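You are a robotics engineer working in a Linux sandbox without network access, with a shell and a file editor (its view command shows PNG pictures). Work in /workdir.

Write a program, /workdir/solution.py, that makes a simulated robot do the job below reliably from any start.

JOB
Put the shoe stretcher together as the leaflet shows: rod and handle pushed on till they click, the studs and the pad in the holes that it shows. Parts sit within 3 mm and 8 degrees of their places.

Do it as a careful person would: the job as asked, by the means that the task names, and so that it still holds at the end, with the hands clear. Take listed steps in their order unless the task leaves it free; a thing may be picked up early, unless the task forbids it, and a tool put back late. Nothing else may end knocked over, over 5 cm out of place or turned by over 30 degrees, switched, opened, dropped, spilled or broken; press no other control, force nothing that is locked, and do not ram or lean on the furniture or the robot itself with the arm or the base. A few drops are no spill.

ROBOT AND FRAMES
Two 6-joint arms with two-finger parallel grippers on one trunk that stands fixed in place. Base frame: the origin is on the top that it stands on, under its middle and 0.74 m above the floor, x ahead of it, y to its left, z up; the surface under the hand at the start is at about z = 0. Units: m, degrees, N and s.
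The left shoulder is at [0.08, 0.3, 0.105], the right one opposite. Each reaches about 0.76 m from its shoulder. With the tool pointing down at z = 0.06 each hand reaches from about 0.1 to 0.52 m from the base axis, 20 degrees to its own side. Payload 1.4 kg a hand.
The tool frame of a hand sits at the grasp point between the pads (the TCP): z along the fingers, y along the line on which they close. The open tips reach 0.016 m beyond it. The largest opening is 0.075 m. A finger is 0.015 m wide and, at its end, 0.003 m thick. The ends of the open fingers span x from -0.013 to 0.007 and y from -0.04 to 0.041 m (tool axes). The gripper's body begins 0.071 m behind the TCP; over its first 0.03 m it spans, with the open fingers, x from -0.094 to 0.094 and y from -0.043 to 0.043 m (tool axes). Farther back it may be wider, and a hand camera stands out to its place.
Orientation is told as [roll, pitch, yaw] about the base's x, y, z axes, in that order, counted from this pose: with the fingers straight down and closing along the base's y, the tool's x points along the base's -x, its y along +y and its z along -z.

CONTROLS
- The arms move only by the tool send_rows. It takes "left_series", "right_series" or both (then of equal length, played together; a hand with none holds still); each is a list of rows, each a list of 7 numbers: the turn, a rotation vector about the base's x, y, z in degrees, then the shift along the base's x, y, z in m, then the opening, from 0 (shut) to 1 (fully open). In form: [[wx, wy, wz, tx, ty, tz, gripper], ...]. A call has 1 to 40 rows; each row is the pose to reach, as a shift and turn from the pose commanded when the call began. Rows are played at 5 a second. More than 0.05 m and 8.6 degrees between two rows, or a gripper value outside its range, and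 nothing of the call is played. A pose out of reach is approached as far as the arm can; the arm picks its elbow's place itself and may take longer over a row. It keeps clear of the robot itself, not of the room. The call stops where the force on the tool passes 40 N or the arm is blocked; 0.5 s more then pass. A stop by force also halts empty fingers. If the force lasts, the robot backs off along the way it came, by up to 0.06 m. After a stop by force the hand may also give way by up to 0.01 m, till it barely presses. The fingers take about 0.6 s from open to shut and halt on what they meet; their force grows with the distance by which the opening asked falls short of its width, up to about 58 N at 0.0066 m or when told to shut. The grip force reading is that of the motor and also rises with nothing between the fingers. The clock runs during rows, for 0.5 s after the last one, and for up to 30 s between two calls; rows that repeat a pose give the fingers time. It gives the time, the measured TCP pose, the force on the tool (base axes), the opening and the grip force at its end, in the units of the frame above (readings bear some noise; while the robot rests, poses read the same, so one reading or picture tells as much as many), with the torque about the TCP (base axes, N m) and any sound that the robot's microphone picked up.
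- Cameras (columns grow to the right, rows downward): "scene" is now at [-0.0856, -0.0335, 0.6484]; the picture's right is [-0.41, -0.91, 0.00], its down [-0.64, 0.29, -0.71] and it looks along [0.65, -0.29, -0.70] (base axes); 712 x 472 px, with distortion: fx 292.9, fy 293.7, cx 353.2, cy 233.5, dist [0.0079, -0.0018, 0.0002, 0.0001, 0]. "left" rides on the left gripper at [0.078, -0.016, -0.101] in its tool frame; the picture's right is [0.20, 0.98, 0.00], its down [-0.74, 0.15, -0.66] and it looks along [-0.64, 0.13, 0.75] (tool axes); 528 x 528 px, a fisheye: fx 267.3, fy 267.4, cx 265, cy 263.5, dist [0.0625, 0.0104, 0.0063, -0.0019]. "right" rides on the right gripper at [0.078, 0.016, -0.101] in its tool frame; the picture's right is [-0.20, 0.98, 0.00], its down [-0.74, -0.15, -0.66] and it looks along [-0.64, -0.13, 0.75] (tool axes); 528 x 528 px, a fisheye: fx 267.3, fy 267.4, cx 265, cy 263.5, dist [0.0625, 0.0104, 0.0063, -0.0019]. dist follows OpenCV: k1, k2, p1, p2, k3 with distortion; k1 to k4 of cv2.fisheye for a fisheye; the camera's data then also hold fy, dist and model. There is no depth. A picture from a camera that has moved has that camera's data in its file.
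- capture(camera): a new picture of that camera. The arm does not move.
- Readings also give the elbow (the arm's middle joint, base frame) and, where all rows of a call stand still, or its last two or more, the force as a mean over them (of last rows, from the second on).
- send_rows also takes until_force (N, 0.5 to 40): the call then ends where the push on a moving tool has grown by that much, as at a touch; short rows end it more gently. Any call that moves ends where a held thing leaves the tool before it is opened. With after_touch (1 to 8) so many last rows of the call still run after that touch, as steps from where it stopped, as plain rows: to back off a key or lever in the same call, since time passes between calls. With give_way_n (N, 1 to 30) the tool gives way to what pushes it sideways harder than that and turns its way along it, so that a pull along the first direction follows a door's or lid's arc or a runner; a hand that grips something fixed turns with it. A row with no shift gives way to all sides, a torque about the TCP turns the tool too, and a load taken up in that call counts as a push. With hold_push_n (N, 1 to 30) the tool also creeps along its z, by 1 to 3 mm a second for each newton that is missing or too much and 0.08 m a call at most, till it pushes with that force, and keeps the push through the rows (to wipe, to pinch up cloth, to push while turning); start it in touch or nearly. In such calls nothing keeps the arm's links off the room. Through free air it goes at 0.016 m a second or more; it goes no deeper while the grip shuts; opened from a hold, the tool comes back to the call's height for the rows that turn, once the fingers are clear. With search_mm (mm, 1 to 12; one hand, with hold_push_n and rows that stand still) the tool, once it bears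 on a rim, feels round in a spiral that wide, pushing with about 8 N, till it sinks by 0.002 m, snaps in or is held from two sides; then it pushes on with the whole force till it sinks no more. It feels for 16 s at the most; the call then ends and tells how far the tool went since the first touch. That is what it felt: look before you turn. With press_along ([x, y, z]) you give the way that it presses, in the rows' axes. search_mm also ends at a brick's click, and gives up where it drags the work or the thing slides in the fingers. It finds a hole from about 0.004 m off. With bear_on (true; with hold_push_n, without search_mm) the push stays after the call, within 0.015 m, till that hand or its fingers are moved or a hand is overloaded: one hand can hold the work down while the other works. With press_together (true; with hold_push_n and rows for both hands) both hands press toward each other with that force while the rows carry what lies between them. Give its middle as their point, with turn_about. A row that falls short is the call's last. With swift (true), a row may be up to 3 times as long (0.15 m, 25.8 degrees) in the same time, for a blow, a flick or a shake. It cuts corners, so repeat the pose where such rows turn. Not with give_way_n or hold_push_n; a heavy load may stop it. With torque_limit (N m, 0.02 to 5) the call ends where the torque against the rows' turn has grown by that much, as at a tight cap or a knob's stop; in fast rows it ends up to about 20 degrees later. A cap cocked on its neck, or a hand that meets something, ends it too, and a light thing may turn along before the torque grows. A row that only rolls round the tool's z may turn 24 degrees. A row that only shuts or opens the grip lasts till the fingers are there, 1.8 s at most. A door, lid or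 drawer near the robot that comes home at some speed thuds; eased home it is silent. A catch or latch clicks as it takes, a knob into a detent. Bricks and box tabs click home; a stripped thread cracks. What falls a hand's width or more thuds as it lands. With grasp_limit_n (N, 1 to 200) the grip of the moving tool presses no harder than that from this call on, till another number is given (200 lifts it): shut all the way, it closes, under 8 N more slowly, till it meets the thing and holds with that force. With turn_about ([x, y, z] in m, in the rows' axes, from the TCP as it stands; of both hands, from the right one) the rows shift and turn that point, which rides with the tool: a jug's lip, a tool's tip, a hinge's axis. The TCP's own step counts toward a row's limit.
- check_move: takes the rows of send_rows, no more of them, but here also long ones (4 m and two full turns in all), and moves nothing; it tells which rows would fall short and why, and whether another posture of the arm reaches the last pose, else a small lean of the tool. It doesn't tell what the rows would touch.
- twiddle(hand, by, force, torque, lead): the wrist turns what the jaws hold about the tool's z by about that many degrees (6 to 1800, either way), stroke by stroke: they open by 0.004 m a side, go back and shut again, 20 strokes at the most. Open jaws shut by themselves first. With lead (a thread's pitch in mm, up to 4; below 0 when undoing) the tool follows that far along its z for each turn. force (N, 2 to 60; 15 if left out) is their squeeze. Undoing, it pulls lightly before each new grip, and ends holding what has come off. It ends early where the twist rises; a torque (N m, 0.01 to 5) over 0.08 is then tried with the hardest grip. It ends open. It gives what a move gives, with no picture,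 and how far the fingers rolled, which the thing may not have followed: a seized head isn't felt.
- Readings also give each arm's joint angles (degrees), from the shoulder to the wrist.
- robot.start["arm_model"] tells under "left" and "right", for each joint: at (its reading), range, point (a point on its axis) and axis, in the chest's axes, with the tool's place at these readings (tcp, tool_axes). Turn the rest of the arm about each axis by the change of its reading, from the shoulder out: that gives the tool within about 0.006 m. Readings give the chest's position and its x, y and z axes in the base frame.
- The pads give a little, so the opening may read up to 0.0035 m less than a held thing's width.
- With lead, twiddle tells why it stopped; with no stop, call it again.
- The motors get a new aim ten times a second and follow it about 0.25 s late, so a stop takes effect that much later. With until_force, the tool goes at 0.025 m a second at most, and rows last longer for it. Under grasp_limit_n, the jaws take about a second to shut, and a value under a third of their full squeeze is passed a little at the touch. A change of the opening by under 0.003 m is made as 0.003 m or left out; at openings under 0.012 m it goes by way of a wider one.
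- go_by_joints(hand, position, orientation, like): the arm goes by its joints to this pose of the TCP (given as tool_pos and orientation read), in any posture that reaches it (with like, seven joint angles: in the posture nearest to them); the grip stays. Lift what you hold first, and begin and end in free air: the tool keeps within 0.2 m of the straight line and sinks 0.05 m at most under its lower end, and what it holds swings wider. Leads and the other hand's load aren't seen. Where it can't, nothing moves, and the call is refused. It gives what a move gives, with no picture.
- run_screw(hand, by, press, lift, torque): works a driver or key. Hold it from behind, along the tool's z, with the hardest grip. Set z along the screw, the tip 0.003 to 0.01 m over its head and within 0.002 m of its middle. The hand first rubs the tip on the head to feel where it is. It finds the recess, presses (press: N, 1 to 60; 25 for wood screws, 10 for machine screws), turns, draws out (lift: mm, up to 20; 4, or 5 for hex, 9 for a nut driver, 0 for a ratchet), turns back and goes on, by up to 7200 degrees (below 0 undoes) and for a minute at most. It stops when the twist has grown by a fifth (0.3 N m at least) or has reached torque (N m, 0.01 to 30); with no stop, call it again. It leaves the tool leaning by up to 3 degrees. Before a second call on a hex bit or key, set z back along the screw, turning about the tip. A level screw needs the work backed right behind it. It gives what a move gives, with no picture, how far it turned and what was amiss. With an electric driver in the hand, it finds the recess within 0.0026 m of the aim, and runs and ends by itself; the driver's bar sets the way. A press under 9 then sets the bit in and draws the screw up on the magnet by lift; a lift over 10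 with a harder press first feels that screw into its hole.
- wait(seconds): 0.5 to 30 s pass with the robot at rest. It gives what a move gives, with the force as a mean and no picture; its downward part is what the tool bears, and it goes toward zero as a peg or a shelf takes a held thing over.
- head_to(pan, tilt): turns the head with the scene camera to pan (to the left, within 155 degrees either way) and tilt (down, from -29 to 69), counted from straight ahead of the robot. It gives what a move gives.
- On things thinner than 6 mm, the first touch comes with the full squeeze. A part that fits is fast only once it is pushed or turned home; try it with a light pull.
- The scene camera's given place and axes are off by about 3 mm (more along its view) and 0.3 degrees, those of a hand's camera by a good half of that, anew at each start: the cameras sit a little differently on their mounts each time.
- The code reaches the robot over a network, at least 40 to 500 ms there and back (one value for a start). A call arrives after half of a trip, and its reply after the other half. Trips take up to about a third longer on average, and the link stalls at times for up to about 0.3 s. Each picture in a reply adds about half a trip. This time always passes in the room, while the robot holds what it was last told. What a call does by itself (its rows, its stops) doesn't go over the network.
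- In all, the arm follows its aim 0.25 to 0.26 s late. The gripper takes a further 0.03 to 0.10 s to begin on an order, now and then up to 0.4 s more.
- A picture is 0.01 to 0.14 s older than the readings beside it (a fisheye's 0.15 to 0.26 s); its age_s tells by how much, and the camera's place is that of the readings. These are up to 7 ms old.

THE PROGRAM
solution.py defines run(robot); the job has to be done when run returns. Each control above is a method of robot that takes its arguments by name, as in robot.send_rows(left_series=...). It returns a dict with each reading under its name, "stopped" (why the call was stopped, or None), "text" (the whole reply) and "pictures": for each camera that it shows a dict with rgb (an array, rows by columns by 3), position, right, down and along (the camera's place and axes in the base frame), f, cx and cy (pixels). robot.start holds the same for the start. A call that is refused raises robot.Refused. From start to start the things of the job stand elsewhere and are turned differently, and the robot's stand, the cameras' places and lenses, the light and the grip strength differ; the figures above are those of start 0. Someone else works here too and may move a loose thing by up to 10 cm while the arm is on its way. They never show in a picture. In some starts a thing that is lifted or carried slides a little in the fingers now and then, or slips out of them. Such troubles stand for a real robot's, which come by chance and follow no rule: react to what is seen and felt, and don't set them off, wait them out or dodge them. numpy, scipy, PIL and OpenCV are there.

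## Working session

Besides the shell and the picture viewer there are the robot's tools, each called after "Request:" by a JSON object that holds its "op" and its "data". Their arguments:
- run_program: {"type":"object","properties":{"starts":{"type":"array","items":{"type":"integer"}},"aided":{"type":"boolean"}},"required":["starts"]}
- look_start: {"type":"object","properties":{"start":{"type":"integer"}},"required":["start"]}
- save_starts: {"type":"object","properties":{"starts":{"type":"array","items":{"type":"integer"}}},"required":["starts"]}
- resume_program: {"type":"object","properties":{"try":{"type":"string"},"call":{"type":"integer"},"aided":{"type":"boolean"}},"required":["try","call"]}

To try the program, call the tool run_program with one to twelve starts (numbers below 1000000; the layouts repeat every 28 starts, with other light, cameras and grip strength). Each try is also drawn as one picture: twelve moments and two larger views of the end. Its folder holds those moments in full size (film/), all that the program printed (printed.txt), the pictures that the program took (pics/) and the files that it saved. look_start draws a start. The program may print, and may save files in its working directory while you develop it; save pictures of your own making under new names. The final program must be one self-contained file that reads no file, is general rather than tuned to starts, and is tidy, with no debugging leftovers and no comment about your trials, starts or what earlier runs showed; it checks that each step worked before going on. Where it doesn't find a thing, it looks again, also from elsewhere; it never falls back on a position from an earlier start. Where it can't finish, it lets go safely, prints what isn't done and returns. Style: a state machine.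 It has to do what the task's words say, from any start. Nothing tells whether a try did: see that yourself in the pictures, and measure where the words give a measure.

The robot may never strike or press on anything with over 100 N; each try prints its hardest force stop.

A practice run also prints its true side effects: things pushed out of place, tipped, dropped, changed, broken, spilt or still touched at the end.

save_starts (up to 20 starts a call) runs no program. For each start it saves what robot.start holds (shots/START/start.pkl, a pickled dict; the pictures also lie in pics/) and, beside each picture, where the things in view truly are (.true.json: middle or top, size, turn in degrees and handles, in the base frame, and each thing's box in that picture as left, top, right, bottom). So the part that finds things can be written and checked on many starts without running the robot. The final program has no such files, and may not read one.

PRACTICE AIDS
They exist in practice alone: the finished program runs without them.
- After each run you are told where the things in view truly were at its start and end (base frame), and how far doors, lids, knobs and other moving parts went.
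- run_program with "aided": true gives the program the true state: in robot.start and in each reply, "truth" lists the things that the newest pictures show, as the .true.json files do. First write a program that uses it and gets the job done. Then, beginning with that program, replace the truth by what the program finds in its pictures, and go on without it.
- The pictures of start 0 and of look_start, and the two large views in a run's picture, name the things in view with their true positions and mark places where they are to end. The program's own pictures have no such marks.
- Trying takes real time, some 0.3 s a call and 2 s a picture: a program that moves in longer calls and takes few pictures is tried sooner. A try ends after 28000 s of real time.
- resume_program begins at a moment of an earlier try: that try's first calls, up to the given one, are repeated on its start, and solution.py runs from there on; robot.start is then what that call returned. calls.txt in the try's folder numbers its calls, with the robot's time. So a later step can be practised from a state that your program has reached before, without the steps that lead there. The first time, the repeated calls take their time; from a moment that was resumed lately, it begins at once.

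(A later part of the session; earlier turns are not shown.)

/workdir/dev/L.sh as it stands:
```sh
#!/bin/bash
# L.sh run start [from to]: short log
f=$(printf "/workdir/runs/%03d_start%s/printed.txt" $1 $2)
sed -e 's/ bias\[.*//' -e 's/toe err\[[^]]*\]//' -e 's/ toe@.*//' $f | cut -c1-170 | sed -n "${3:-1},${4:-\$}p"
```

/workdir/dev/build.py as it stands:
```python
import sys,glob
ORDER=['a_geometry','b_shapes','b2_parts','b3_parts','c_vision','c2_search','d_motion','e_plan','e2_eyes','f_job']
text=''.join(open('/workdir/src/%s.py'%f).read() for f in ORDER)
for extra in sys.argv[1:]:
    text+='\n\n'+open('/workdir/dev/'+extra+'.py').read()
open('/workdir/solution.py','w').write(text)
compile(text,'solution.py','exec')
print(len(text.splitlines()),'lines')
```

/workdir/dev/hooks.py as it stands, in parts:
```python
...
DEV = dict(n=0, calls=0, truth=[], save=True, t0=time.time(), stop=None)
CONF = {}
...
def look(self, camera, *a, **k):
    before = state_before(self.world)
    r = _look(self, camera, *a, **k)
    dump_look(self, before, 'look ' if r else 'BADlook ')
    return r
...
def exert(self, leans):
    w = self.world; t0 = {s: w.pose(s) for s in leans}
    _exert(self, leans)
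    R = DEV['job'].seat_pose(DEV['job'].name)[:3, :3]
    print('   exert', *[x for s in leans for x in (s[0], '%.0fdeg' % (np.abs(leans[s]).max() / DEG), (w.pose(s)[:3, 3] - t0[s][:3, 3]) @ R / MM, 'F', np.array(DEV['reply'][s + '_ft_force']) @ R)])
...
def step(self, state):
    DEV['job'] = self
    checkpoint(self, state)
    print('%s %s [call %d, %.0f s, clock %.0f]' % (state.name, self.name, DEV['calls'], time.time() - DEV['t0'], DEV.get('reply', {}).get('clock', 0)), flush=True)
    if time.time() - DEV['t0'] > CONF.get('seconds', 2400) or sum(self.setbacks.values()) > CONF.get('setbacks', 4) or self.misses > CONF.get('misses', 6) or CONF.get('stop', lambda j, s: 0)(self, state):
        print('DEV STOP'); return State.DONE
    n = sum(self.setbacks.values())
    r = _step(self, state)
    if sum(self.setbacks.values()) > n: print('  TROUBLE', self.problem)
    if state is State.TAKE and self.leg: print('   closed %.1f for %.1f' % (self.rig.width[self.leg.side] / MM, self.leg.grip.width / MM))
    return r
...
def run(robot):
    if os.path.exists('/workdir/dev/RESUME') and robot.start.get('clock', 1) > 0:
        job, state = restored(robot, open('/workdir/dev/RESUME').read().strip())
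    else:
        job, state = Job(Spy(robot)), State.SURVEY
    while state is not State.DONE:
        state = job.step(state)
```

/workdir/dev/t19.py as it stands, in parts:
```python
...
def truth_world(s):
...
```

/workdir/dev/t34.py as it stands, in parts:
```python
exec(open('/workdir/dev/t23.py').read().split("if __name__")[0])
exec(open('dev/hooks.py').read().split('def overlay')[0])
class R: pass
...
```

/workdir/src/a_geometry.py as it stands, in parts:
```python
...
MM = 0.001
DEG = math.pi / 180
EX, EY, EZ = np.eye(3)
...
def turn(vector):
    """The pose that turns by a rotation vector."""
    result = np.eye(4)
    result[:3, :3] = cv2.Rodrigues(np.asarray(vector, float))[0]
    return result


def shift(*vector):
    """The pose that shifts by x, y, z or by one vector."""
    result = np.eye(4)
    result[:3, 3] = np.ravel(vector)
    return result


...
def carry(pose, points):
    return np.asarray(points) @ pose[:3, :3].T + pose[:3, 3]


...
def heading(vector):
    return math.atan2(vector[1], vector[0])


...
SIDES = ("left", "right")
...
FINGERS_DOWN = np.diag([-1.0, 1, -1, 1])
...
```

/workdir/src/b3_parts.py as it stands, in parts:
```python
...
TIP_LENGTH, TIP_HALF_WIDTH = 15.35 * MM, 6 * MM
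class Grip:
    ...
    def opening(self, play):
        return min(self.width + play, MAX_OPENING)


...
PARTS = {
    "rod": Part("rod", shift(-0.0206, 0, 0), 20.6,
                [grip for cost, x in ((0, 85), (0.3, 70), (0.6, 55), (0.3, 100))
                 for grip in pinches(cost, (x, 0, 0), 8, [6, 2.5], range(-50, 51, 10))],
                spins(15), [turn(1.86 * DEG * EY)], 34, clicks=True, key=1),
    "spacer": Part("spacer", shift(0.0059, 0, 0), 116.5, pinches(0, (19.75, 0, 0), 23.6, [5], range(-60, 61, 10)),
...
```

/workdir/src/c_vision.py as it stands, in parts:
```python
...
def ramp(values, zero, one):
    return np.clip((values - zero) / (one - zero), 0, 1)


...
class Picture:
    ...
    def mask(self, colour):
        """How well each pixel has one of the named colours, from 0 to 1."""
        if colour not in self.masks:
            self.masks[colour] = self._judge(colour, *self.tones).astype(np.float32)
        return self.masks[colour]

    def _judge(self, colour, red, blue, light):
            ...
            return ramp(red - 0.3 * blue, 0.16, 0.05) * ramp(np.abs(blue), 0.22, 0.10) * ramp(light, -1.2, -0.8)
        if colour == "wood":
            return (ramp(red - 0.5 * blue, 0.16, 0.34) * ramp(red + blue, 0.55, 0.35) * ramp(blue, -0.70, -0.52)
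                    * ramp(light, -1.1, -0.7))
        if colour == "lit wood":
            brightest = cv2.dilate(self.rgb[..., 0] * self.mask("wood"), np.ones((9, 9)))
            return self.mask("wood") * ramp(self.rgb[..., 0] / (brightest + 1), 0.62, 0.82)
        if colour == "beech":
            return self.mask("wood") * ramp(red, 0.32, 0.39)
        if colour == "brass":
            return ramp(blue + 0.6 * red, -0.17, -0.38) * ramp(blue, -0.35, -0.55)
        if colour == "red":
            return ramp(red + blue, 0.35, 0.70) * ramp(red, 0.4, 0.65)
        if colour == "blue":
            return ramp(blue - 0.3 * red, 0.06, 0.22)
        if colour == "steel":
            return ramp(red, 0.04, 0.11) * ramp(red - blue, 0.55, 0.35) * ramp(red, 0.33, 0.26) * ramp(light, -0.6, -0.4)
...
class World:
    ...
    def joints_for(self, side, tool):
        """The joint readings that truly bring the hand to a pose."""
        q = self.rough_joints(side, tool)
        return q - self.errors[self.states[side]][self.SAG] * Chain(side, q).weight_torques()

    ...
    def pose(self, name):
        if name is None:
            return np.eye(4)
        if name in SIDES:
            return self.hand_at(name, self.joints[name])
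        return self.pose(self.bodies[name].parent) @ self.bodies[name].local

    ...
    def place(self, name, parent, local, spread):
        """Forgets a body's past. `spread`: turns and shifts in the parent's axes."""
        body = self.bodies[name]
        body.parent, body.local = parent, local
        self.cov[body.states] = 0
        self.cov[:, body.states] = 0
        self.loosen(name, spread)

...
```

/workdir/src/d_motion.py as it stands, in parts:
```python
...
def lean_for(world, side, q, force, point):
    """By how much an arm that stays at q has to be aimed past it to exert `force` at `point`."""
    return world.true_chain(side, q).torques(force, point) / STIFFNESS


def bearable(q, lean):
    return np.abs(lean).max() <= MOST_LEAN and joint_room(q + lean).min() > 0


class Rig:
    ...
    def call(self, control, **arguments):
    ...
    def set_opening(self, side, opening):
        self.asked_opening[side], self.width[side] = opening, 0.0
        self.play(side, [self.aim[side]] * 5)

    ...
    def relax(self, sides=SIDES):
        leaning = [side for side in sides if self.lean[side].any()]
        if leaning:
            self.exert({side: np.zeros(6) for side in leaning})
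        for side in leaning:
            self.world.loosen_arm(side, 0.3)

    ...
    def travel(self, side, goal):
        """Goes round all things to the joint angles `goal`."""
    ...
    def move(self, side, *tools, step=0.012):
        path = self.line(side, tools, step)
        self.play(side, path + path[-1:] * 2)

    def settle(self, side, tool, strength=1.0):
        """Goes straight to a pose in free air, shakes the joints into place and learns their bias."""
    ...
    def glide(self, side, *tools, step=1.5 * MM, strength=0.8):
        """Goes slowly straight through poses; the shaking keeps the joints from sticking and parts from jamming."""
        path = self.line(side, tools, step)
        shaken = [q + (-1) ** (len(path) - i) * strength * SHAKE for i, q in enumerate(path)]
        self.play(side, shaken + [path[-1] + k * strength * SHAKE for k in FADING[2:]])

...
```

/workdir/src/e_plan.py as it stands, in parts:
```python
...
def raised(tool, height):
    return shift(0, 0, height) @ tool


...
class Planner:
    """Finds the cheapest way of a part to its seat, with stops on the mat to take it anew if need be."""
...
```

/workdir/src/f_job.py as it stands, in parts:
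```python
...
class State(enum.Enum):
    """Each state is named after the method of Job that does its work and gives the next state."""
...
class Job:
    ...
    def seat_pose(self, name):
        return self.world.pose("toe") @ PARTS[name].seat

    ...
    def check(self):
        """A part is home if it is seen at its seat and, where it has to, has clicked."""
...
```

View /workdir/v/a.png

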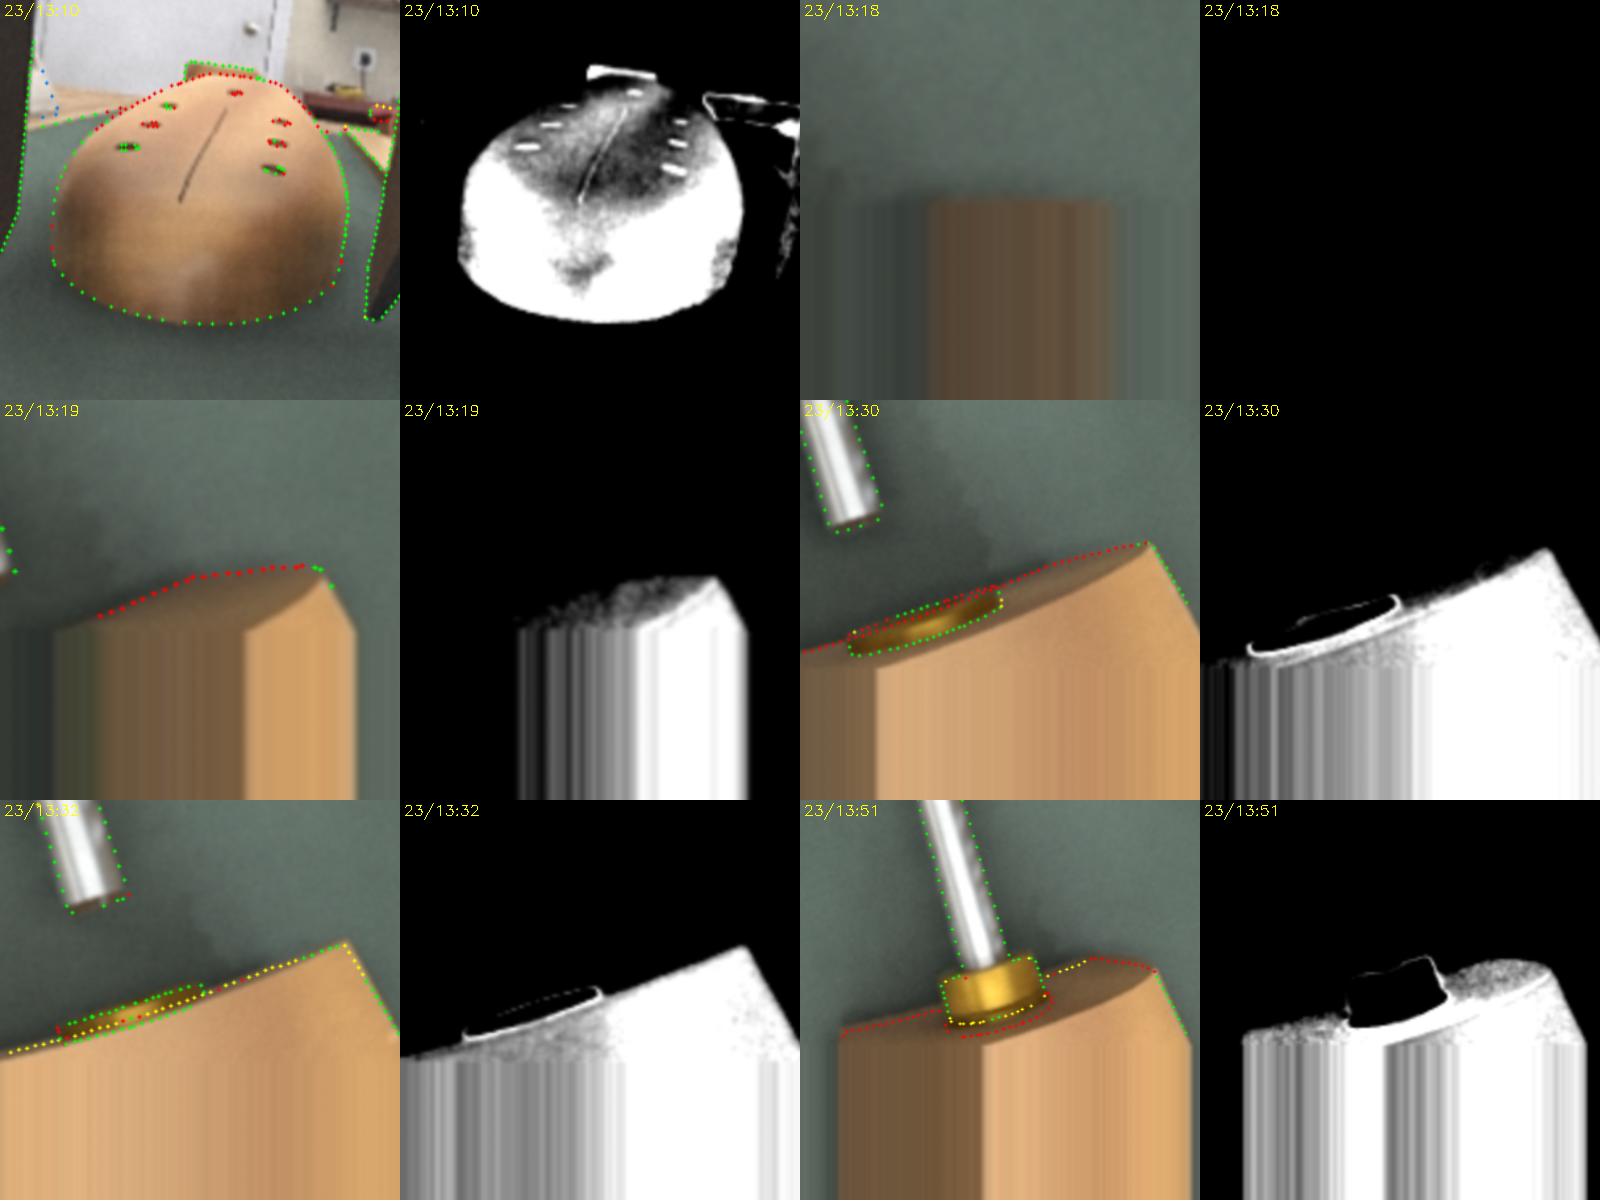

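```bash
cd /workdir && cat dev/t19.py; sed -n 95,194p src/a_geometry.py
```

```text
exec(open('dev/load.py').read())
def truth_world(s):
    d,t=load_start(s)
    for c in ('left','right'):
        for x in json.load(open(f'shots/{s}/pics/000_{c}.true.json'))['things']:
            if not get(t,x['name']): t.append(x)
    w=World(d)
    if not get(t,'heel'): print(s,'no heel');return None
    seed(w,t);l=get(t,'leaflet')
    if l: w.place('leaflet',None,shift(*l['centre'][:2],0)@turn(EZ*l['yaw']*DEG),[0]*6)
    return w
def describe(w,side,tool):
    q=w.joints_for(side,tool);z=tool[:3,2]
    return 'tilt%3.0f q%s'%(math.acos(-z[2])/DEG,np.round(q/DEG).astype(int))
if __name__=='__main__':
  for s in map(int,sys.argv[1:]) if sys.argv[1:] else range(28):
    w=truth_world(s)
    if w is None: continue
    B=w.pose('board');t0=time.time()
    row=['== %d yaw %.0f heel %.0f:'%(s,heading(B[:3,0])/DEG,heading(w.relative('heel','board')[:3,0])/DEG)]
    for n in PARTS:
        t1=time.time();p=Planner(w,n);leg=p.first_leg()
        row.append('%s %.1f %s (%.0fs)'%(n,p.cost,''.join(p.holds[e[2]][0][0] for e in p.entries[::2]) if leg else '-',time.time()-t1))
        if leg and len(sys.argv)>1:
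            for tb,pl,h in p.entries:
                side,g=p.holds[h];rel=inverse(B)@tb.poses[pl]
                print('   ',n,side,'c %.1f'%tb.costs[pl,h],'g %.1f'%g.cost,g.point/MM,describe(w,side,tb.poses[pl]@g.tool),'at',rel[:2,3],'yaw %.0f'%(heading(rel[:3,0])/DEG))
            if p.forks[side] is not None: print('      fork',describe(w,OTHER[side],w.pose('toe')@p.forks[side]))
        w.place(n,'toe',PARTS[n].seat,[0]*6)
    print(' '.join(row),flush=True)

def heading(vector):
    return math.atan2(vector[1], vector[0])


def angle_between(a, b):
    return math.acos(np.clip(unit(a) @ unit(b), -1, 1))


# ---------------------------------------------------------------- arm kinematics

SIDES = ("left", "right")
SHOULDER = {"left": np.array([0.06, 0.3, 0.105]), "right": np.array([0.06, -0.3, 0.105])}
SHOULDER_OUT, UPPER_ARM, FOREARM, WRIST = 0.02, 0.264, 0.25224, 0.074
ELBOW_STRAIGHT = 13.76 * DEG
TOOL_OFFSET = np.array([0.044, 0, 0.1663])
JOINT_LOW = np.array([-148, -88, 14, -88, -88, -118]) * DEG
JOINT_HIGH = np.array([148, 118, 175, 88, 88, 118]) * DEG
STIFFNESS = np.array([80.0, 80, 80, 10, 10, 10])  # N m per radian that a joint lies off its aim
FINGERS_DOWN = np.diag([-1.0, 1, -1, 1])
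MAX_OPENING = 0.075


class Chain:
    """An arm at given joint angles: a point on each joint's axis, the axes and the tool's pose."""

    def __init__(self, side, q):
        out = np.array([math.cos(q[0]), math.sin(q[0]), 0])
        across = np.array([-out[1], out[0], 0])

        def slope(angle):
            return out * math.sin(angle) + EZ * math.cos(angle)

        pitch = q[1] + q[2] + q[3]
        shoulder = SHOULDER[side] + SHOULDER_OUT * out
        elbow = shoulder + UPPER_ARM * slope(q[1])
        wrist = elbow + FOREARM * slope(q[1] + q[2] - ELBOW_STRAIGHT)
        centre = wrist + WRIST * slope(pitch)
        swing = slope(pitch + math.pi / 2)
        z_axis = slope(pitch) * math.cos(q[4]) - across * math.sin(q[4])
        y_axis = across * math.cos(q[4]) + slope(pitch) * math.sin(q[4])
        cos, sin = math.cos(q[5]), math.sin(q[5])
        self.tool = np.eye(4)
        self.tool[:3, :3] = np.array([swing * cos + y_axis * sin, y_axis * cos - swing * sin, z_axis]).T
        self.tool[:3, 3] = centre + self.tool[:3, :3] @ TOOL_OFFSET
        self.points = np.array([SHOULDER[side], shoulder, elbow, wrist, centre, centre])
        self.axes = np.array([EZ, across, across, across, swing, z_axis])

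    def twists(self):
        return np.vstack([self.axes.T, np.cross(self.points, self.axes).T])

    def torques(self, force, point):
        """The joint torques that exert `force` at `point`."""
        return np.cross(self.axes, point - self.points) @ force

    def weight_torques(self):
        """The torques that the arm's own weight puts on its joints."""
        masses = ((1.5, self.points[1:3].mean(0), 2), (1.0, self.points[2:4].mean(0), 3),
                  (0.9, self.points[4], 4), (0.8, carry(self.tool, [-0.035, 0, -0.1]), 6))
        return sum(self.torques(-9.81 * kg * EZ, at) * (np.arange(6) < n) for kg, at, n in masses)


def solve_joints(side, tools):
    """The joint angles for one tool pose or many, whatever their limits; NaN beyond the arm's length."""
    axes = tools[..., :3, :3]
    x, y, z = np.moveaxis(tools[..., :3, 3] - axes @ TOOL_OFFSET - SHOULDER[side], -1, 0)
    q0 = np.arctan2(y, x)
    cos, sin = np.cos(q0)[..., None], np.sin(q0)[..., None]
    outward, across = cos * axes[..., 0, :] + sin * axes[..., 1, :], cos * axes[..., 1, :] - sin * axes[..., 0, :]
    pitch = (np.arctan2(outward[..., 2], axes[..., 2, 2]) + 0.5) % (2 * math.pi) - 0.5
    out, up = np.hypot(x, y) - SHOULDER_OUT - WRIST * np.sin(pitch), z - WRIST * np.cos(pitch)
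    bend = (out * out + up * up - UPPER_ARM ** 2 - FOREARM ** 2) / (2 * UPPER_ARM * FOREARM)
    bend = np.arccos(np.where(np.abs(bend) <= 1, bend, np.nan))
    q1 = np.arctan2(out, up) - np.arctan2(FOREARM * np.sin(bend), UPPER_ARM + FOREARM * np.cos(bend))
    q2 = bend + ELBOW_STRAIGHT
    return np.stack([q0, q1, q2, pitch - q1 - q2, np.arcsin(np.clip(-across[..., 2], -1, 1)),
                     np.arctan2(across[..., 0], across[..., 1])], axis=-1)


def joint_room(q):
    """How far each joint is from its nearer limit (below 0: beyond it, or out of reach)."""
    return np.nan_to_num(np.minimum(q - JOINT_LOW, JOINT_HIGH - q), nan=-math.pi)


def read_tool(reply, side):
    pose = shift(reply[side + "_tool_pos"])
    pose[:3, :3] = Rotation.from_euler("xyz", reply[side + "_orientation"], degrees=True).as_matrix()
    return pose @ FINGERS_DOWN


def read_joints(reply, side):
    """The joint angles; the tool's pose gives them more finely, except with a stretched elbow."""
    q = np.delete(np.array(reply[side + "_joint angles"], float), 2) * DEG
    q[4] -= math.pi / 2
    if side == "left":
        q[[0, 4, 5]] *= -1
    fine = solve_joints(side, read_tool(reply, side))
    return fine if np.abs(fine - q).max() < 1.0 * DEG else q
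```

```bash
cd /workdir && cat > dev/t37.py <<'EOF'
exec(open('dev/t19.py').read().split("if __name__")[0])
def best(tb):
    if not np.isfinite(tb.costs).any(): return 'no reach'
    n=0
    while True:
        i,j=np.unravel_index(tb.costs.argmin(),tb.costs.shape)
        if not np.isfinite(tb.costs[i,j]): return 'no room(%d)'%n
        if tb.check(i,j): return '%s %.1f'%(tb.holds[j][0][0],tb.costs[i,j])
        n+=1
pull=float(os.environ.get('PULL',0))
for s in map(int,sys.argv[1:]):
    w=truth_world(s);b=w.bodies['board'];b.local=b.local@shift(-pull,0,0)
    for n in list(PARTS)[:5]+['pad']:
        p=Planner(w,n)
        print(s,n,'pick:',best(p.pick),'| mount:',best(p.mount),'| forks',[k[0] for k in SIDES if p.forks[k] is not None],flush=True)
        w.place(n,'toe',PARTS[n].seat,[0]*6)
EOF
python3 dev/t37.py 4 7 20 25 | paste - - | column -t -s$'\t'; echo; PULL=0.1 python3 dev/t37.py 7 | paste - - | column -t -s$'\t'
```

```text
bash: column: command not found
bash: column: command not found
```

```bash
cd /workdir && python3 dev/t37.py 4 7 20 25; echo; PULL=0.1 python3 dev/t37.py 7
```

```text
4 rod pick: r 0.2 | mount: r 2.4 | forks ['l', 'r']
4 spacer pick: r 1.2 | mount: l 4.1 | forks ['l', 'r']
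4 heel pick: no room(4) | mount: l 1.0 | forks ['l', 'r']
4 handle pick: no reach | mount: no room(10) | forks ['l', 'r']
4 stud1 pick: r 0.0 | mount: l 0.0 | forks []
4 pad pick: l 0.0 | mount: l 0.0 | forks []
7 rod pick: r 0.1 | mount: r 2.8 | forks ['l', 'r']
7 spacer pick: r 1.1 | mount: r 4.2 | forks ['l', 'r']
7 heel pick: no reach | mount: l 1.9 | forks ['l', 'r']
7 handle pick: no room(2) | mount: no room(12) | forks ['l', 'r']
7 stud1 pick: r 0.0 | mount: l 0.0 | forks []
7 pad pick: r 0.0 | mount: l 0.0 | forks []
20 rod pick: r 0.0 | mount: l 2.7 | forks ['l', 'r']
20 spacer pick: r 0.7 | mount: l 3.0 | forks ['l', 'r']
20 heel pick: l 0.9 | mount: l 0.3 | forks ['l', 'r']
20 handle pick: r 1.7 | mount: l 2.7 | forks ['l', 'r']
20 stud1 pick: l 0.0 | mount: l 0.0 | forks []
20 pad pick: l 0.0 | mount: l 0.0 | forks []
25 rod pick: r 0.0 | mount: l 2.7 | forks ['l', 'r']
25 spacer pick: r 0.7 | mount: l 3.0 | forks ['l', 'r']
25 heel pick: no room(4) | mount: l 0.3 | forks ['l', 'r']
25 handle pick: r 1.7 | mount: l 2.7 | forks ['l', 'r']
25 stud1 pick: l 0.0 | mount: l 0.0 | forks []
25 pad pick: l 0.0 | mount: l 0.0 | forks []

7 rod pick: r 0.0 | mount: r 0.5 | forks ['l', 'r']
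7 spacer pick: r 0.5 | mount: r 2.2 | forks ['l', 'r']
7 heel pick: no room(1) | mount: r 1.9 | forks ['l', 'r']
7 handle pick: r 0.9 | mount: r 1.4 | forks ['l', 'r']
7 stud1 pick: l 0.0 | mount: l 0.0 | forks []
7 pad pick: l 0.0 | mount: l 0.0 | forks []
```

```bash
cd /workdir && python3 - <<'EOF'
p='src/c_vision.py';s=open(p).read()
s=s.replace("""            return self.mask("wood") * ramp(red, 0.32, 0.39)""","""            return self.mask("wood") * (0.55 + 0.45 * ramp(red, 0.32, 0.39))""")
open(p,'w').write(s)
p='dev/hooks.py';s=open(p).read()
s=s.replace("""    while state is not State.DONE:
        state = job.step(state)""","""    if 'main' in CONF: return CONF['main'](job, state)
    while state is not State.DONE:
        state = job.step(state)""")
s=s.replace("""    if state is State.TAKE and self.leg: print('   closed %.1f for %.1f' % (self.rig.width[self.leg.side] / MM, self.leg.grip.width / MM))""",
"""    if state is State.TAKE and self.leg: print('   closed %.1f for %.1f' % (self.world.opening[self.leg.side] / MM, self.leg.grip.width / MM))""")
s=s.replace("R = DEV['job'].seat_pose(DEV['job'].name)[:3, :3]","R = DEV['job'].seat_pose(DEV['job'].name)[:3, :3] if DEV['job'].name else w.pose('board')[:3, :3]")
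open(p,'w').write(s)
EOF
cat > dev/CONF.py <<'EOF'
def main(job,state):
    job.step(state)
    rig,w=job.rig,job.world
    B=w.pose('board');side='left'
    key=(round(B[0,3],1),abs(heading(B[:3,0]))>3*DEG)
    N={(0.5,False):14,(0.5,True):22,(0.4,False):28}[key]
    print('N',N)
    tool=B@shift(-0.235,0.11,0)@turn(20*DEG*EY)@FINGERS_DOWN@shift(0,0,-TIP_LENGTH-2*MM)
    print(w.joints_for(side,tool)/DEG)
    rig.set_opening(side,0.012)
    rig.travel(side,rig.joints_for(side,raised(tool,0.04)));job.look(side)
    rig.settle(side,raised(tool,0.01));job.look(side)
    rig.glide(side,tool);job.look(side)
    start=w.pose(side)
    for F in [0]+list(np.arange(4,27,2.)):
        q=w.joints[side];tips=carry(w.pose(side),TIP_LENGTH*EZ)
        rig.aim[side]=q-0*rig.bias[side]
        lean=lean_for(w,side,q,-F*B[:3,0]-N*EZ,tips)
        if not bearable(q,lean): print('unbearable',lean/DEG);break
        rig.exert({side:lean})
        rig.call('capture',camera='scene')
        t=[x for x in DEV['truth'] if 'board' in x['name']][0]
        moved=(w.pose(side)[:3,3]-start[:3,3])/MM
        print('F',F,'hand',moved,'board',np.array(t['centre'])*1e3,t['yaw'])
        if np.linalg.norm(moved)>60:break
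    rig.aim[side]=w.joints[side]
    rig.relax();rig.move(side,raised(w.pose(side),0.04))
CONF.update(main=main)
EOF
python3 dev/build.py hooks
```

```text
2206 lines
```

Request:
{"op": "run_program", "data": {"starts": [4,7,20], "aided": true}}

```text
start 4: the program crashed; ended at 57 s after 35 calls; force stops 0; side effects: ss board is still touched; picture: runs/024_start4/film.png
truly, at the start (base frame, m): stretcher toe block middle [0.356, 0.09, 0.031], turned 172.0 degrees; length spacer middle [0.635, -0.049, 0.035], turned 0.0 degrees; stretcher heel block middle [0.724, 0.117, 0.032], turned -45.0 degrees; bunion stud middle [0.24, -0.07, 0.032], turned 0.0 degrees; bunion stud middle [0.288, -0.07, 0.032], turned 0.0 degrees; bunion stud middle [0.336, -0.07, 0.032], turned 0.0 degrees; instep pad middle [0.265, -0.01, 0.032], turned 0.0 degrees; stretcher rod middle [0.485, -0.049, 0.033], turned -90.0 degrees; stretcher handle middle [0.739, -0.025, 0.034], turned 174.0 degrees; shoe stretcher leaflet middle [0.438, 0.337, 0.133], turned -2.0 degrees; parts rack middle [0.5, -0.04, 0.021], turned 0.0 degrees; shoe stretcher project board middle [0.5, 0.05, 0.005], turned 0.0 degrees
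truly, at the end (base frame, m): stretcher toe block middle [0.355, 0.09, 0.031], turned 174.0 degrees; length spacer middle [0.634, -0.049, 0.035], turned 0.0 degrees; stretcher heel block middle [0.723, 0.118, 0.032], turned -45.0 degrees; bunion stud middle [0.239, -0.07, 0.032], turned 0.0 degrees; bunion stud middle [0.287, -0.07, 0.032], turned 0.0 degrees; bunion stud middle [0.335, -0.07, 0.032], turned 0.0 degrees; instep pad middle [0.264, -0.01, 0.032], turned 0.0 degrees; stretcher rod middle [0.484, -0.049, 0.033], turned -90.0 degrees; stretcher handle middle [0.738, -0.024, 0.034], turned 176.0 degrees; shoe stretcher leaflet middle [0.438, 0.337, 0.133], turned -2.0 degrees; shoe stretcher project board middle [0.499, 0.05, 0.005], turned 0.0 degrees; parts rack middle [0.499, -0.04, 0.021], turned 0.0 degrees
SURVEY None [call 0, 0 s, clock 0]
  look 1 [2] s board 0.64/111 spacer 0.41/17 handle 0.71/21 LOST['heel']
  look 2 [4] r LOST['heel']
  look 3 [8] l LOST['heel']
N 14
[-23.8  26.9 101.   72.9   9.4 -23.3]
  look 4 [14] l LOST['heel']
  look 5 [16] l LOST['heel']
  look 6 [18] l LOST['heel']
   exert l 9deg [ 3.5 -0.5 -2.6] F [ 2.  -1.8 12.9]
F 0 hand [ 3.5 -0.5 -2.6] board [500.  50.   5.] 0.0
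   exert l 4deg [-1.3 -0.6  0.4] F [ 3.9 -1.4 13.4]
F 4.0 hand [ 2.2 -1.2 -2.3] board [500.  50.   5.] 0.0
   exert l 3deg [-1.3  0.5  0.5] F [ 5.5 -1.1 14.2]
F 6.0 hand [ 0.9 -0.6 -1.8] board [500.  50.   5.] 0.0
   exert l 3deg [-6.5  1.1  0.2] F [ 5.5 -0.1 12.2]
F 8.0 hand [-5.6  0.4 -1.6] board [500.  50.   5.] 0.0
   exert l 3deg [-9.3  1.9  0.4] F [ 5.9 -0.5 10.4]
F 10.0 hand [-14.9   2.3  -1.2] board [500.  50.   5.] 0.0
   exert l 4deg [-18.5   5.    0.3] F [ 5.  -0.5  7. ]
F 12.0 hand [-33.3   7.3  -0.9] board [500.  50.   5.] 0.0
   exert l 4deg [-23.7   6.4  -0.3] F [1.9 0.9 4.1]
F 14.0 hand [-57.1  13.7  -1.2] board [499.  50.   5.] 0.0
   exert l 4deg [-16.6   4.   -0.4] F [5.6 0.2 7.8]
F 16.0 hand [-73.7  17.7  -1.5] board [499.  50.   5.] 0.0
   exert l 0deg [ 1.  -0.1  0. ] F [ 0.9 -0.1  1.4]
Traceback (most recent call last):
  File "solution.py", line 2204, in run
    if 'main' in CONF: return CONF['main'](job, state)
                              ~~~~~~~~~~~~^^^^^^^^^^^^
  File "<string>", line 27, in main
  File "solution.py", line 1264, in move
    path = self.line(side, tools, step)
  File "solution.py", line 1260, in line
    path += [self.joints_for(side, nudged(start, way * (i + 1) / count)) for i in range(count)]
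             ~~~~~~~~~~~~~~~^^^^^^^^^^^^^^^^^^^^^^^^^^^^^^^^^^^^^^^^^^^^
  File "solution.py", line 1240, in joints_for
    raise Trouble(f"the {side} hand can't reach its goal")
<run_path>.Trouble: the left hand can't reach its goal

start 7: the program crashed; ended at 66 s after 39 calls; force stops 0; side effects: ss board is still touched; picture: runs/024_start7/film.png
truly, at the start (base frame, m): stretcher toe block middle [0.349, 0.075, 0.031], turned 165.0 degrees; length spacer middle [0.611, -0.095, 0.035], turned -7.0 degrees; stretcher heel block middle [0.781, 0.065, 0.032], turned -136.0 degrees; bunion stud middle [0.216, -0.071, 0.032], turned -7.0 degrees; bunion stud middle [0.263, -0.077, 0.032], turned -7.0 degrees; bunion stud middle [0.311, -0.082, 0.032], turned -7.0 degrees; instep pad middle [0.247, -0.014, 0.032], turned -7.0 degrees; stretcher rod middle [0.462, -0.079, 0.033], turned -97.0 degrees; stretcher handle middle [0.716, -0.083, 0.034], turned 167.0 degrees; shoe stretcher leaflet middle [0.539, 0.339, 0.133], turned 2.0 degrees; parts rack middle [0.477, -0.071, 0.021], turned -7.0 degrees; shoe stretcher project board middle [0.488, 0.019, 0.005], turned -7.0 degrees
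truly, at the end (base frame, m): stretcher toe block middle [0.349, 0.075, 0.031], turned 168.0 degrees; length spacer middle [0.61, -0.095, 0.035], turned -6.0 degrees; stretcher heel block middle [0.78, 0.065, 0.032], turned -136.0 degrees; bunion stud middle [0.215, -0.071, 0.032], turned -6.0 degrees; bunion stud middle [0.263, -0.077, 0.032], turned -6.0 degrees; bunion stud middle [0.311, -0.082, 0.032], turned -6.0 degrees; instep pad middle [0.247, -0.014, 0.032], turned -6.0 degrees; stretcher rod middle [0.462, -0.079, 0.033], turned -97.0 degrees; stretcher handle middle [0.716, -0.083, 0.034], turned 76.0 degrees; shoe stretcher project board middle [0.487, 0.019, 0.005], turned -6.0 degrees; parts rack middle [0.477, -0.071, 0.021], turned -6.0 degrees; shoe stretcher leaflet middle [0.539, 0.339, 0.133], turned 2.0 degrees
SURVEY None [call 0, 0 s, clock 0]
  look 1 [2] s board 0.59/115 leaflet 0.21/42 LOST['heel']
  look 2 [4] r leaflet 0.14/50 LOST['heel']
  look 3 [8] l leaflet 0.07/45 LOST['heel']
N 22
[-25.5  29.3  98.5  74.5   8.1 -17.1]
  look 4 [14] l leaflet 0.00/44 LOST['heel']
  look 5 [16] l leaflet 0.00/45 LOST['heel']
  look 6 [18] l leaflet 0.00/45 LOST['heel']
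   exert l 17deg [ 2.8 -0.5 -2.3] F [-1.3  0.3 20.7]
F 0 hand [ 2.8 -0.8 -2.3] board [488.  19.   5.] -7.0
   exert l 11deg [-1.1  0.1  0.2] F [ 3.   0.8 22. ]
F 4.0 hand [ 1.7 -0.6 -2.1] board [488.  19.   5.] -7.0
   exert l 9deg [-0.5  0.2  0.1] F [ 3.5  0.9 21.9]
F 6.0 hand [ 1.2 -0.3 -2. ] board [488.  19.   5.] -7.0
   exert l 7deg [-0.9  0.3  0.3] F [ 6.8  0.7 21.6]
F 8.0 hand [ 0.3  0.1 -1.8] board [488.  19.   5.] -7.0
   exert l 4deg [-1.5  0.6 -0.4] F [ 9.2  0.4 20.9]
F 10.0 hand [-1.2  0.8 -2.2] board [488.  19.   5.] -7.0
   exert l 4deg [-2.3  0.4  0.7] F [ 9.4  1.  20.1]
F 12.0 hand [-3.4  1.5 -1.5] board [488.  19.   5.] -7.0
   exert l 5deg [-11.4   0.9   0.4] F [ 8.5  1.5 17.5]
F 14.0 hand [-14.6   3.6  -1.1] board [488.  19.   5.] -7.0
   exert l 5deg [-19.7   2.2   0.3] F [10.3  0.4 16.3]
F 16.0 hand [-33.9   7.9  -0.8] board [487.  19.   5.] -7.0
   exert l 5deg [-17.3   1.7   0. ] F [10.5 -0.2 14.9]
F 18.0 hand [-50.9  11.5  -0.8] board [487.  19.   5.] -7.0
   exert l 5deg [-18.2   1.6  -2.1] F [ 5.8  1.5 15. ]
F 20.0 hand [-68.9  15.1  -2.9] board [487.  19.   5.] -6.0
   exert l 0deg [ 0.9 -0.7  0.6] F [3.  0.9 0.9]
Traceback (most recent call last):
  File "solution.py", line 2204, in run
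    if 'main' in CONF: return CONF['main'](job, state)
                              ~~~~~~~~~~~~^^^^^^^^^^^^
  File "<string>", line 27, in main
  File "solution.py", line 1264, in move
    path = self.line(side, tools, step)
  File "solution.py", line 1260, in line
    path += [self.joints_for(side, nudged(start, way * (i + 1) / count)) for i in range(count)]
             ~~~~~~~~~~~~~~~^^^^^^^^^^^^^^^^^^^^^^^^^^^^^^^^^^^^^^^^^^^^
  File "solution.py", line 1240, in joints_for
    raise Trouble(f"the {side} hand can't reach its goal")
<run_path>.Trouble: the left hand can't reach its goal

start 20: the program ran to its end; ended at 45 s after 18 calls; force stops 0; side effects: none; picture: runs/024_start20/film.png
truly, at the start (base frame, m): stretcher toe block middle [0.256, 0.09, 0.031], turned 173.0 degrees; length spacer middle [0.535, -0.049, 0.035], turned 0.0 degrees; stretcher heel block middle [0.684, 0.166, 0.032], turned 76.0 degrees; bunion stud middle [0.14, -0.07, 0.032], turned 0.0 degrees; bunion stud middle [0.188, -0.07, 0.032], turned 0.0 degrees; bunion stud middle [0.236, -0.07, 0.032], turned 0.0 degrees; instep pad middle [0.165, -0.01, 0.032], turned 0.0 degrees; stretcher rod middle [0.385, -0.049, 0.033], turned -90.0 degrees; stretcher handle middle [0.639, -0.025, 0.034], turned -179.0 degrees; shoe stretcher leaflet middle [0.402, 0.342, 0.133], turned -2.0 degrees; shoe stretcher project board middle [0.4, 0.05, 0.005], turned 0.0 degrees; parts rack middle [0.4, -0.04, 0.021], turned 0.0 degrees
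truly, at the end (base frame, m): stretcher toe block middle [0.256, 0.09, 0.031], turned 173.0 degrees; length spacer middle [0.535, -0.049, 0.035], turned 0.0 degrees; stretcher heel block middle [0.684, 0.166, 0.032], turned 76.0 degrees; bunion stud middle [0.14, -0.07, 0.032], turned 0.0 degrees; bunion stud middle [0.188, -0.07, 0.032], turned 0.0 degrees; bunion stud middle [0.236, -0.07, 0.032], turned 0.0 degrees; instep pad middle [0.165, -0.01, 0.032], turned 0.0 degrees; stretcher rod middle [0.385, -0.049, 0.033], turned -90.0 degrees; stretcher handle middle [0.639, -0.025, 0.034], turned -179.0 degrees
SURVEY None [call 0, 0 s, clock 0]
  look 1 [2] s board 0.62/123 leaflet 0.48/33 LOST['heel']
  look 2 [4] r leaflet 0.29/51 LOST['heel']
  look 3 [8] l leaflet 0.23/35 LOST['heel']
   [10] send_rows !! left hand out of reach, approached as far as the arm can: row 1 (row 1: the arm can't take that pose from this posture; short by 0.022 m and 4.0 degrees)
N 28
[-31.3   9.4 125.5  65.6  11.2 -30.4]
  look 4 [13] l board 0.51/99 leaflet 0.55/42 LOST['heel']
  look 5 [15] l board 0.48/107 leaflet 0.59/44 handle 0.61/23 LOST['heel']
  look 6 [17] l board 0.45/110 leaflet 0.67/46 handle 0.74/23 LOST['heel']
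unbearable [ 0.   6.   7.5 29.6  2.7  4.8]
   [18] send_rows !! left hand out of reach, approached as far as the arm can: row 14 (row 14: the arm is stretched; short by 0.022 m and 3.0 degrees)
```

```bash
cd /workdir && for s in 13 17 22; do echo == $s; grep -B1 -A1 'snap' runs/023_start$s/printed.txt | grep -E 'exert' | cut -c1-120; done; grep -n "closed" runs/023_start17/printed.txt | tr '\n' ' '; cat runs/024_start20/calls.txt | head -20; ls runs/024_start20; dev/L.sh 23 22 18 48
```

```text
== 13
   exert r 11deg [-1.3  0.2  0.1] F [10.8 -0.2 -1.1] l 5deg [ 0.3 -0.1  0.2] F [-9.4  0.8 10.7]
   exert r 14deg [-2.2 -0.2  0.1] F [14.3  0.9 -0.3] l 7deg [ 0.3 -0.1 -0.1] F [-10.8   0.2  12.3]
== 17
   exert r 9deg [-1.1 -0.5  0.2] F [ 7.4  0.5 -2.1] l 4deg [ 0.5 -0.1  0.3] F [-9.2 -1.4  9.3]
   exert r 11deg [-1.9  0.1  0. ] F [ 9.2  0.6 -2.4] l 6deg [ 0.  -0.4 -0.1] F [-12.8  -3.2   9.6]
   exert r 19deg [-1.4 -1.6  0.1] F [20.2 -0.3 -1.2] l 8deg [ 0.6  0.  -0.2] F [-16.8  -1.8  14.4]
   exert r 22deg [-1.6 -0.1  0.1] F [22.  -0.3  0.3] l 10deg [ 0.5 -0.4 -0.1] F [-18.9  -1.9  15.9]
== 22
   exert r 12deg [-1.3  0.   0.1] F [11.7  1.4 -1.2] l 6deg [ 0.   0.3 -0.2] F [-12.8   1.6  10. ]
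   exert r 15deg [-4.   1.   0.5] F [14.9  1.4 -1.4] l 8deg [-1.5 -0.7  0. ] F [-17.4   0.4  17.1]
29:   closed 6.9 for 8.0 63:   closed 22.7 for 23.6 93:   closed 51.3 for 52.0 123:   closed 52.9 for 53.6 159:   closed 14.5 for 16.0 185:   closed 14.5 for 16.0 211:   closed 14.5 for 16.0 238:   closed 26.4 for 27.4 1 0.1 s capture
2 1.1 s capture
3 5.4 s send_rows
4 5.5 s capture
5 11.2 s send_rows
6 12.8 s send_rows
7 15.6 s send_rows
8 15.8 s capture
9 21.9 s send_rows
10 22.9 s send_rows
11 25.0 s send_rows
12 29.5 s send_rows
13 29.6 s capture
14 33.9 s send_rows
15 33.9 s capture
16 40.7 s send_rows
17 40.8 s capture
18 44.7 s send_rows
calls.txt
ck000_SURVEY.pkl
film
film.png
o001.jpg
o002.jpg
o003.jpg
o004.jpg
o005.jpg
o006.jpg
p001.pkl
p002.pkl
p003.pkl
p004.pkl
p005.pkl
p006.pkl
pics
printed.txt
solution.py
  look 9 [22] l leaflet 0.00/27 toe 0.68/141 heel 0.72/32 rod 0.95/21 | rod err[0.5 -5.1 -0.5]  miss[-67. -212.7 -181.2]
  look 10 [24] l leaflet 0.14/44 toe 0.43/148 rod 0.92/13 | rod err[0.6 -4.9 -0.5]  miss[-66.9 -212.8 -181.1]
   followed rod [-0.   0.1 -4.9 -0.9  0.8  0. ]
  look 11 [27] l leaflet 0.00/44 toe 0.54/147 rod 0.82/33 | rod err[-0.6 -10.2 -0.5]  miss[-85.3 -200. -180.9]
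TAKE rod [call 27, 53 s, clock 70]
  look 12 [30] r toe 0.51/57 rod 0.92/88 | rod err[0.8 -5.2 -0.2]  miss[1.2 -6.8 -61.1]
  look 13 [32] r leaflet 0.31/13 toe 0.57/56 rod 0.88/113 | rod err[1. -5.3 -0.2]  miss[0.3 1. -34.7]
  look 14 [34] r toe 0.60/43 rod 0.79/121 | rod err[1. -5.3 -0.2]  miss[0.9 -1. -17.3]
  look 15 [36] r toe 0.58/24 rod 0.74/139 | rod err[1. -5.2 -0.3]  miss[-0.4 -0.6 0.4]
  look 16 [39] r toe 0.67/46 rod 0.90/101 | rod err[1.2 -4.8 -0.6] 
   closed 7.0 for 8.0
LINE_UP rod [call 39, 77 s, clock 97]
  look 17 [41] r toe 0.50/76 rod 0.82/102 | rod err[1.5 -4.8 -1.1]  off[38.1 -0.1 15.7] tilt[-0.9 1. ]
   exert l 8deg [-5.9  0.8 -5.3] F [-0.5 -0.1  9.5]
  look 18 [44] r toe 0.49/101 rod 0.77/103 | rod err[2.2 -4.5 -1.1]  off[31.4 -0.3 -1. ] tilt[0.2 -0.1]
  look 19 [46] r toe 0.50/74 rod 0.73/103 | rod err[2.2 -5.3 -0.3]  off[26.5 -0.5 -1.4] tilt[0.1 0.1]
  look 20 [48] r toe 0.59/74 rod 0.73/103 | rod err[1.7 -4.7 -1.2]  off[26.8 0.8 -0.2] tilt[-0. 0.1]
ENGAGE rod [call 48, 111 s, clock 122]
  look 21 [50] r rod 0.83/142 | rod err[1.7 -4.7 -1.2]  off[10.1 -0.3 -1.1] tilt[-0. -0.1]
SEAT rod [call 50, 123 s, clock 129]
  look 22 [52] r toe 0.74/80 rod 0.90/115 | rod err[1.4 -4.5 -1.5]  off[1.6 -0.4 -1.4] tilt[-0.3 -0.2]
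   exert r 5deg [-7.7 -0.2  0.9] F [ 4.3  1.1 -2.1] l 3deg [1.3 1.1 0.7] F [-5.2  1.2  9.2]
   exert r 7deg [-1.3  0.2 -0.1] F [ 6.   2.2 -0.6] l 2deg [0.7 0.4 0.5] F [-6.2  1.1  8.1]
   exert r 10deg [-1.3 -0.3  0.3] F [ 9.7  0.9 -0.9] l 5deg [0.5 0.2 0.1] F [-11.    1.3   9.9]
   exert r 12deg [-1.3  0.   0.1] F [11.7  1.4 -1.2] l 6deg [ 0.   0.3 -0.2] F [-12.8   1.6  10. ]
   [57] send_rows !! heard: snap | stopped in row 2 (left hand): the held thing left the tool; the commanded pose is now the measured one
   exert r 15deg [-4.   1.   0.5] F [14.9  1.4 -1.4] l 8deg [-1.5 -0.7  0. ] F [-17.4   0.4  17.1]
   exert l 0deg [-0.7 -1.5  1. ] F [-3.5 -0.3  0.8] r 0deg [ 6.7 -1.1 -0.1] F [-1.6 -0.4 -2.2]
  look 23 [60] r rod 0.79/110 | rod err[2.4 -5.1 -0.9]  off[0.2 -0.2 2.6] tilt[0.2 -2. ]
LET_GO rod [call 60, 158 s, clock 147]
   [61] send_rows !! stopped in row 2 (left hand): the held thing left the tool; the commanded pose is now the measured one
```

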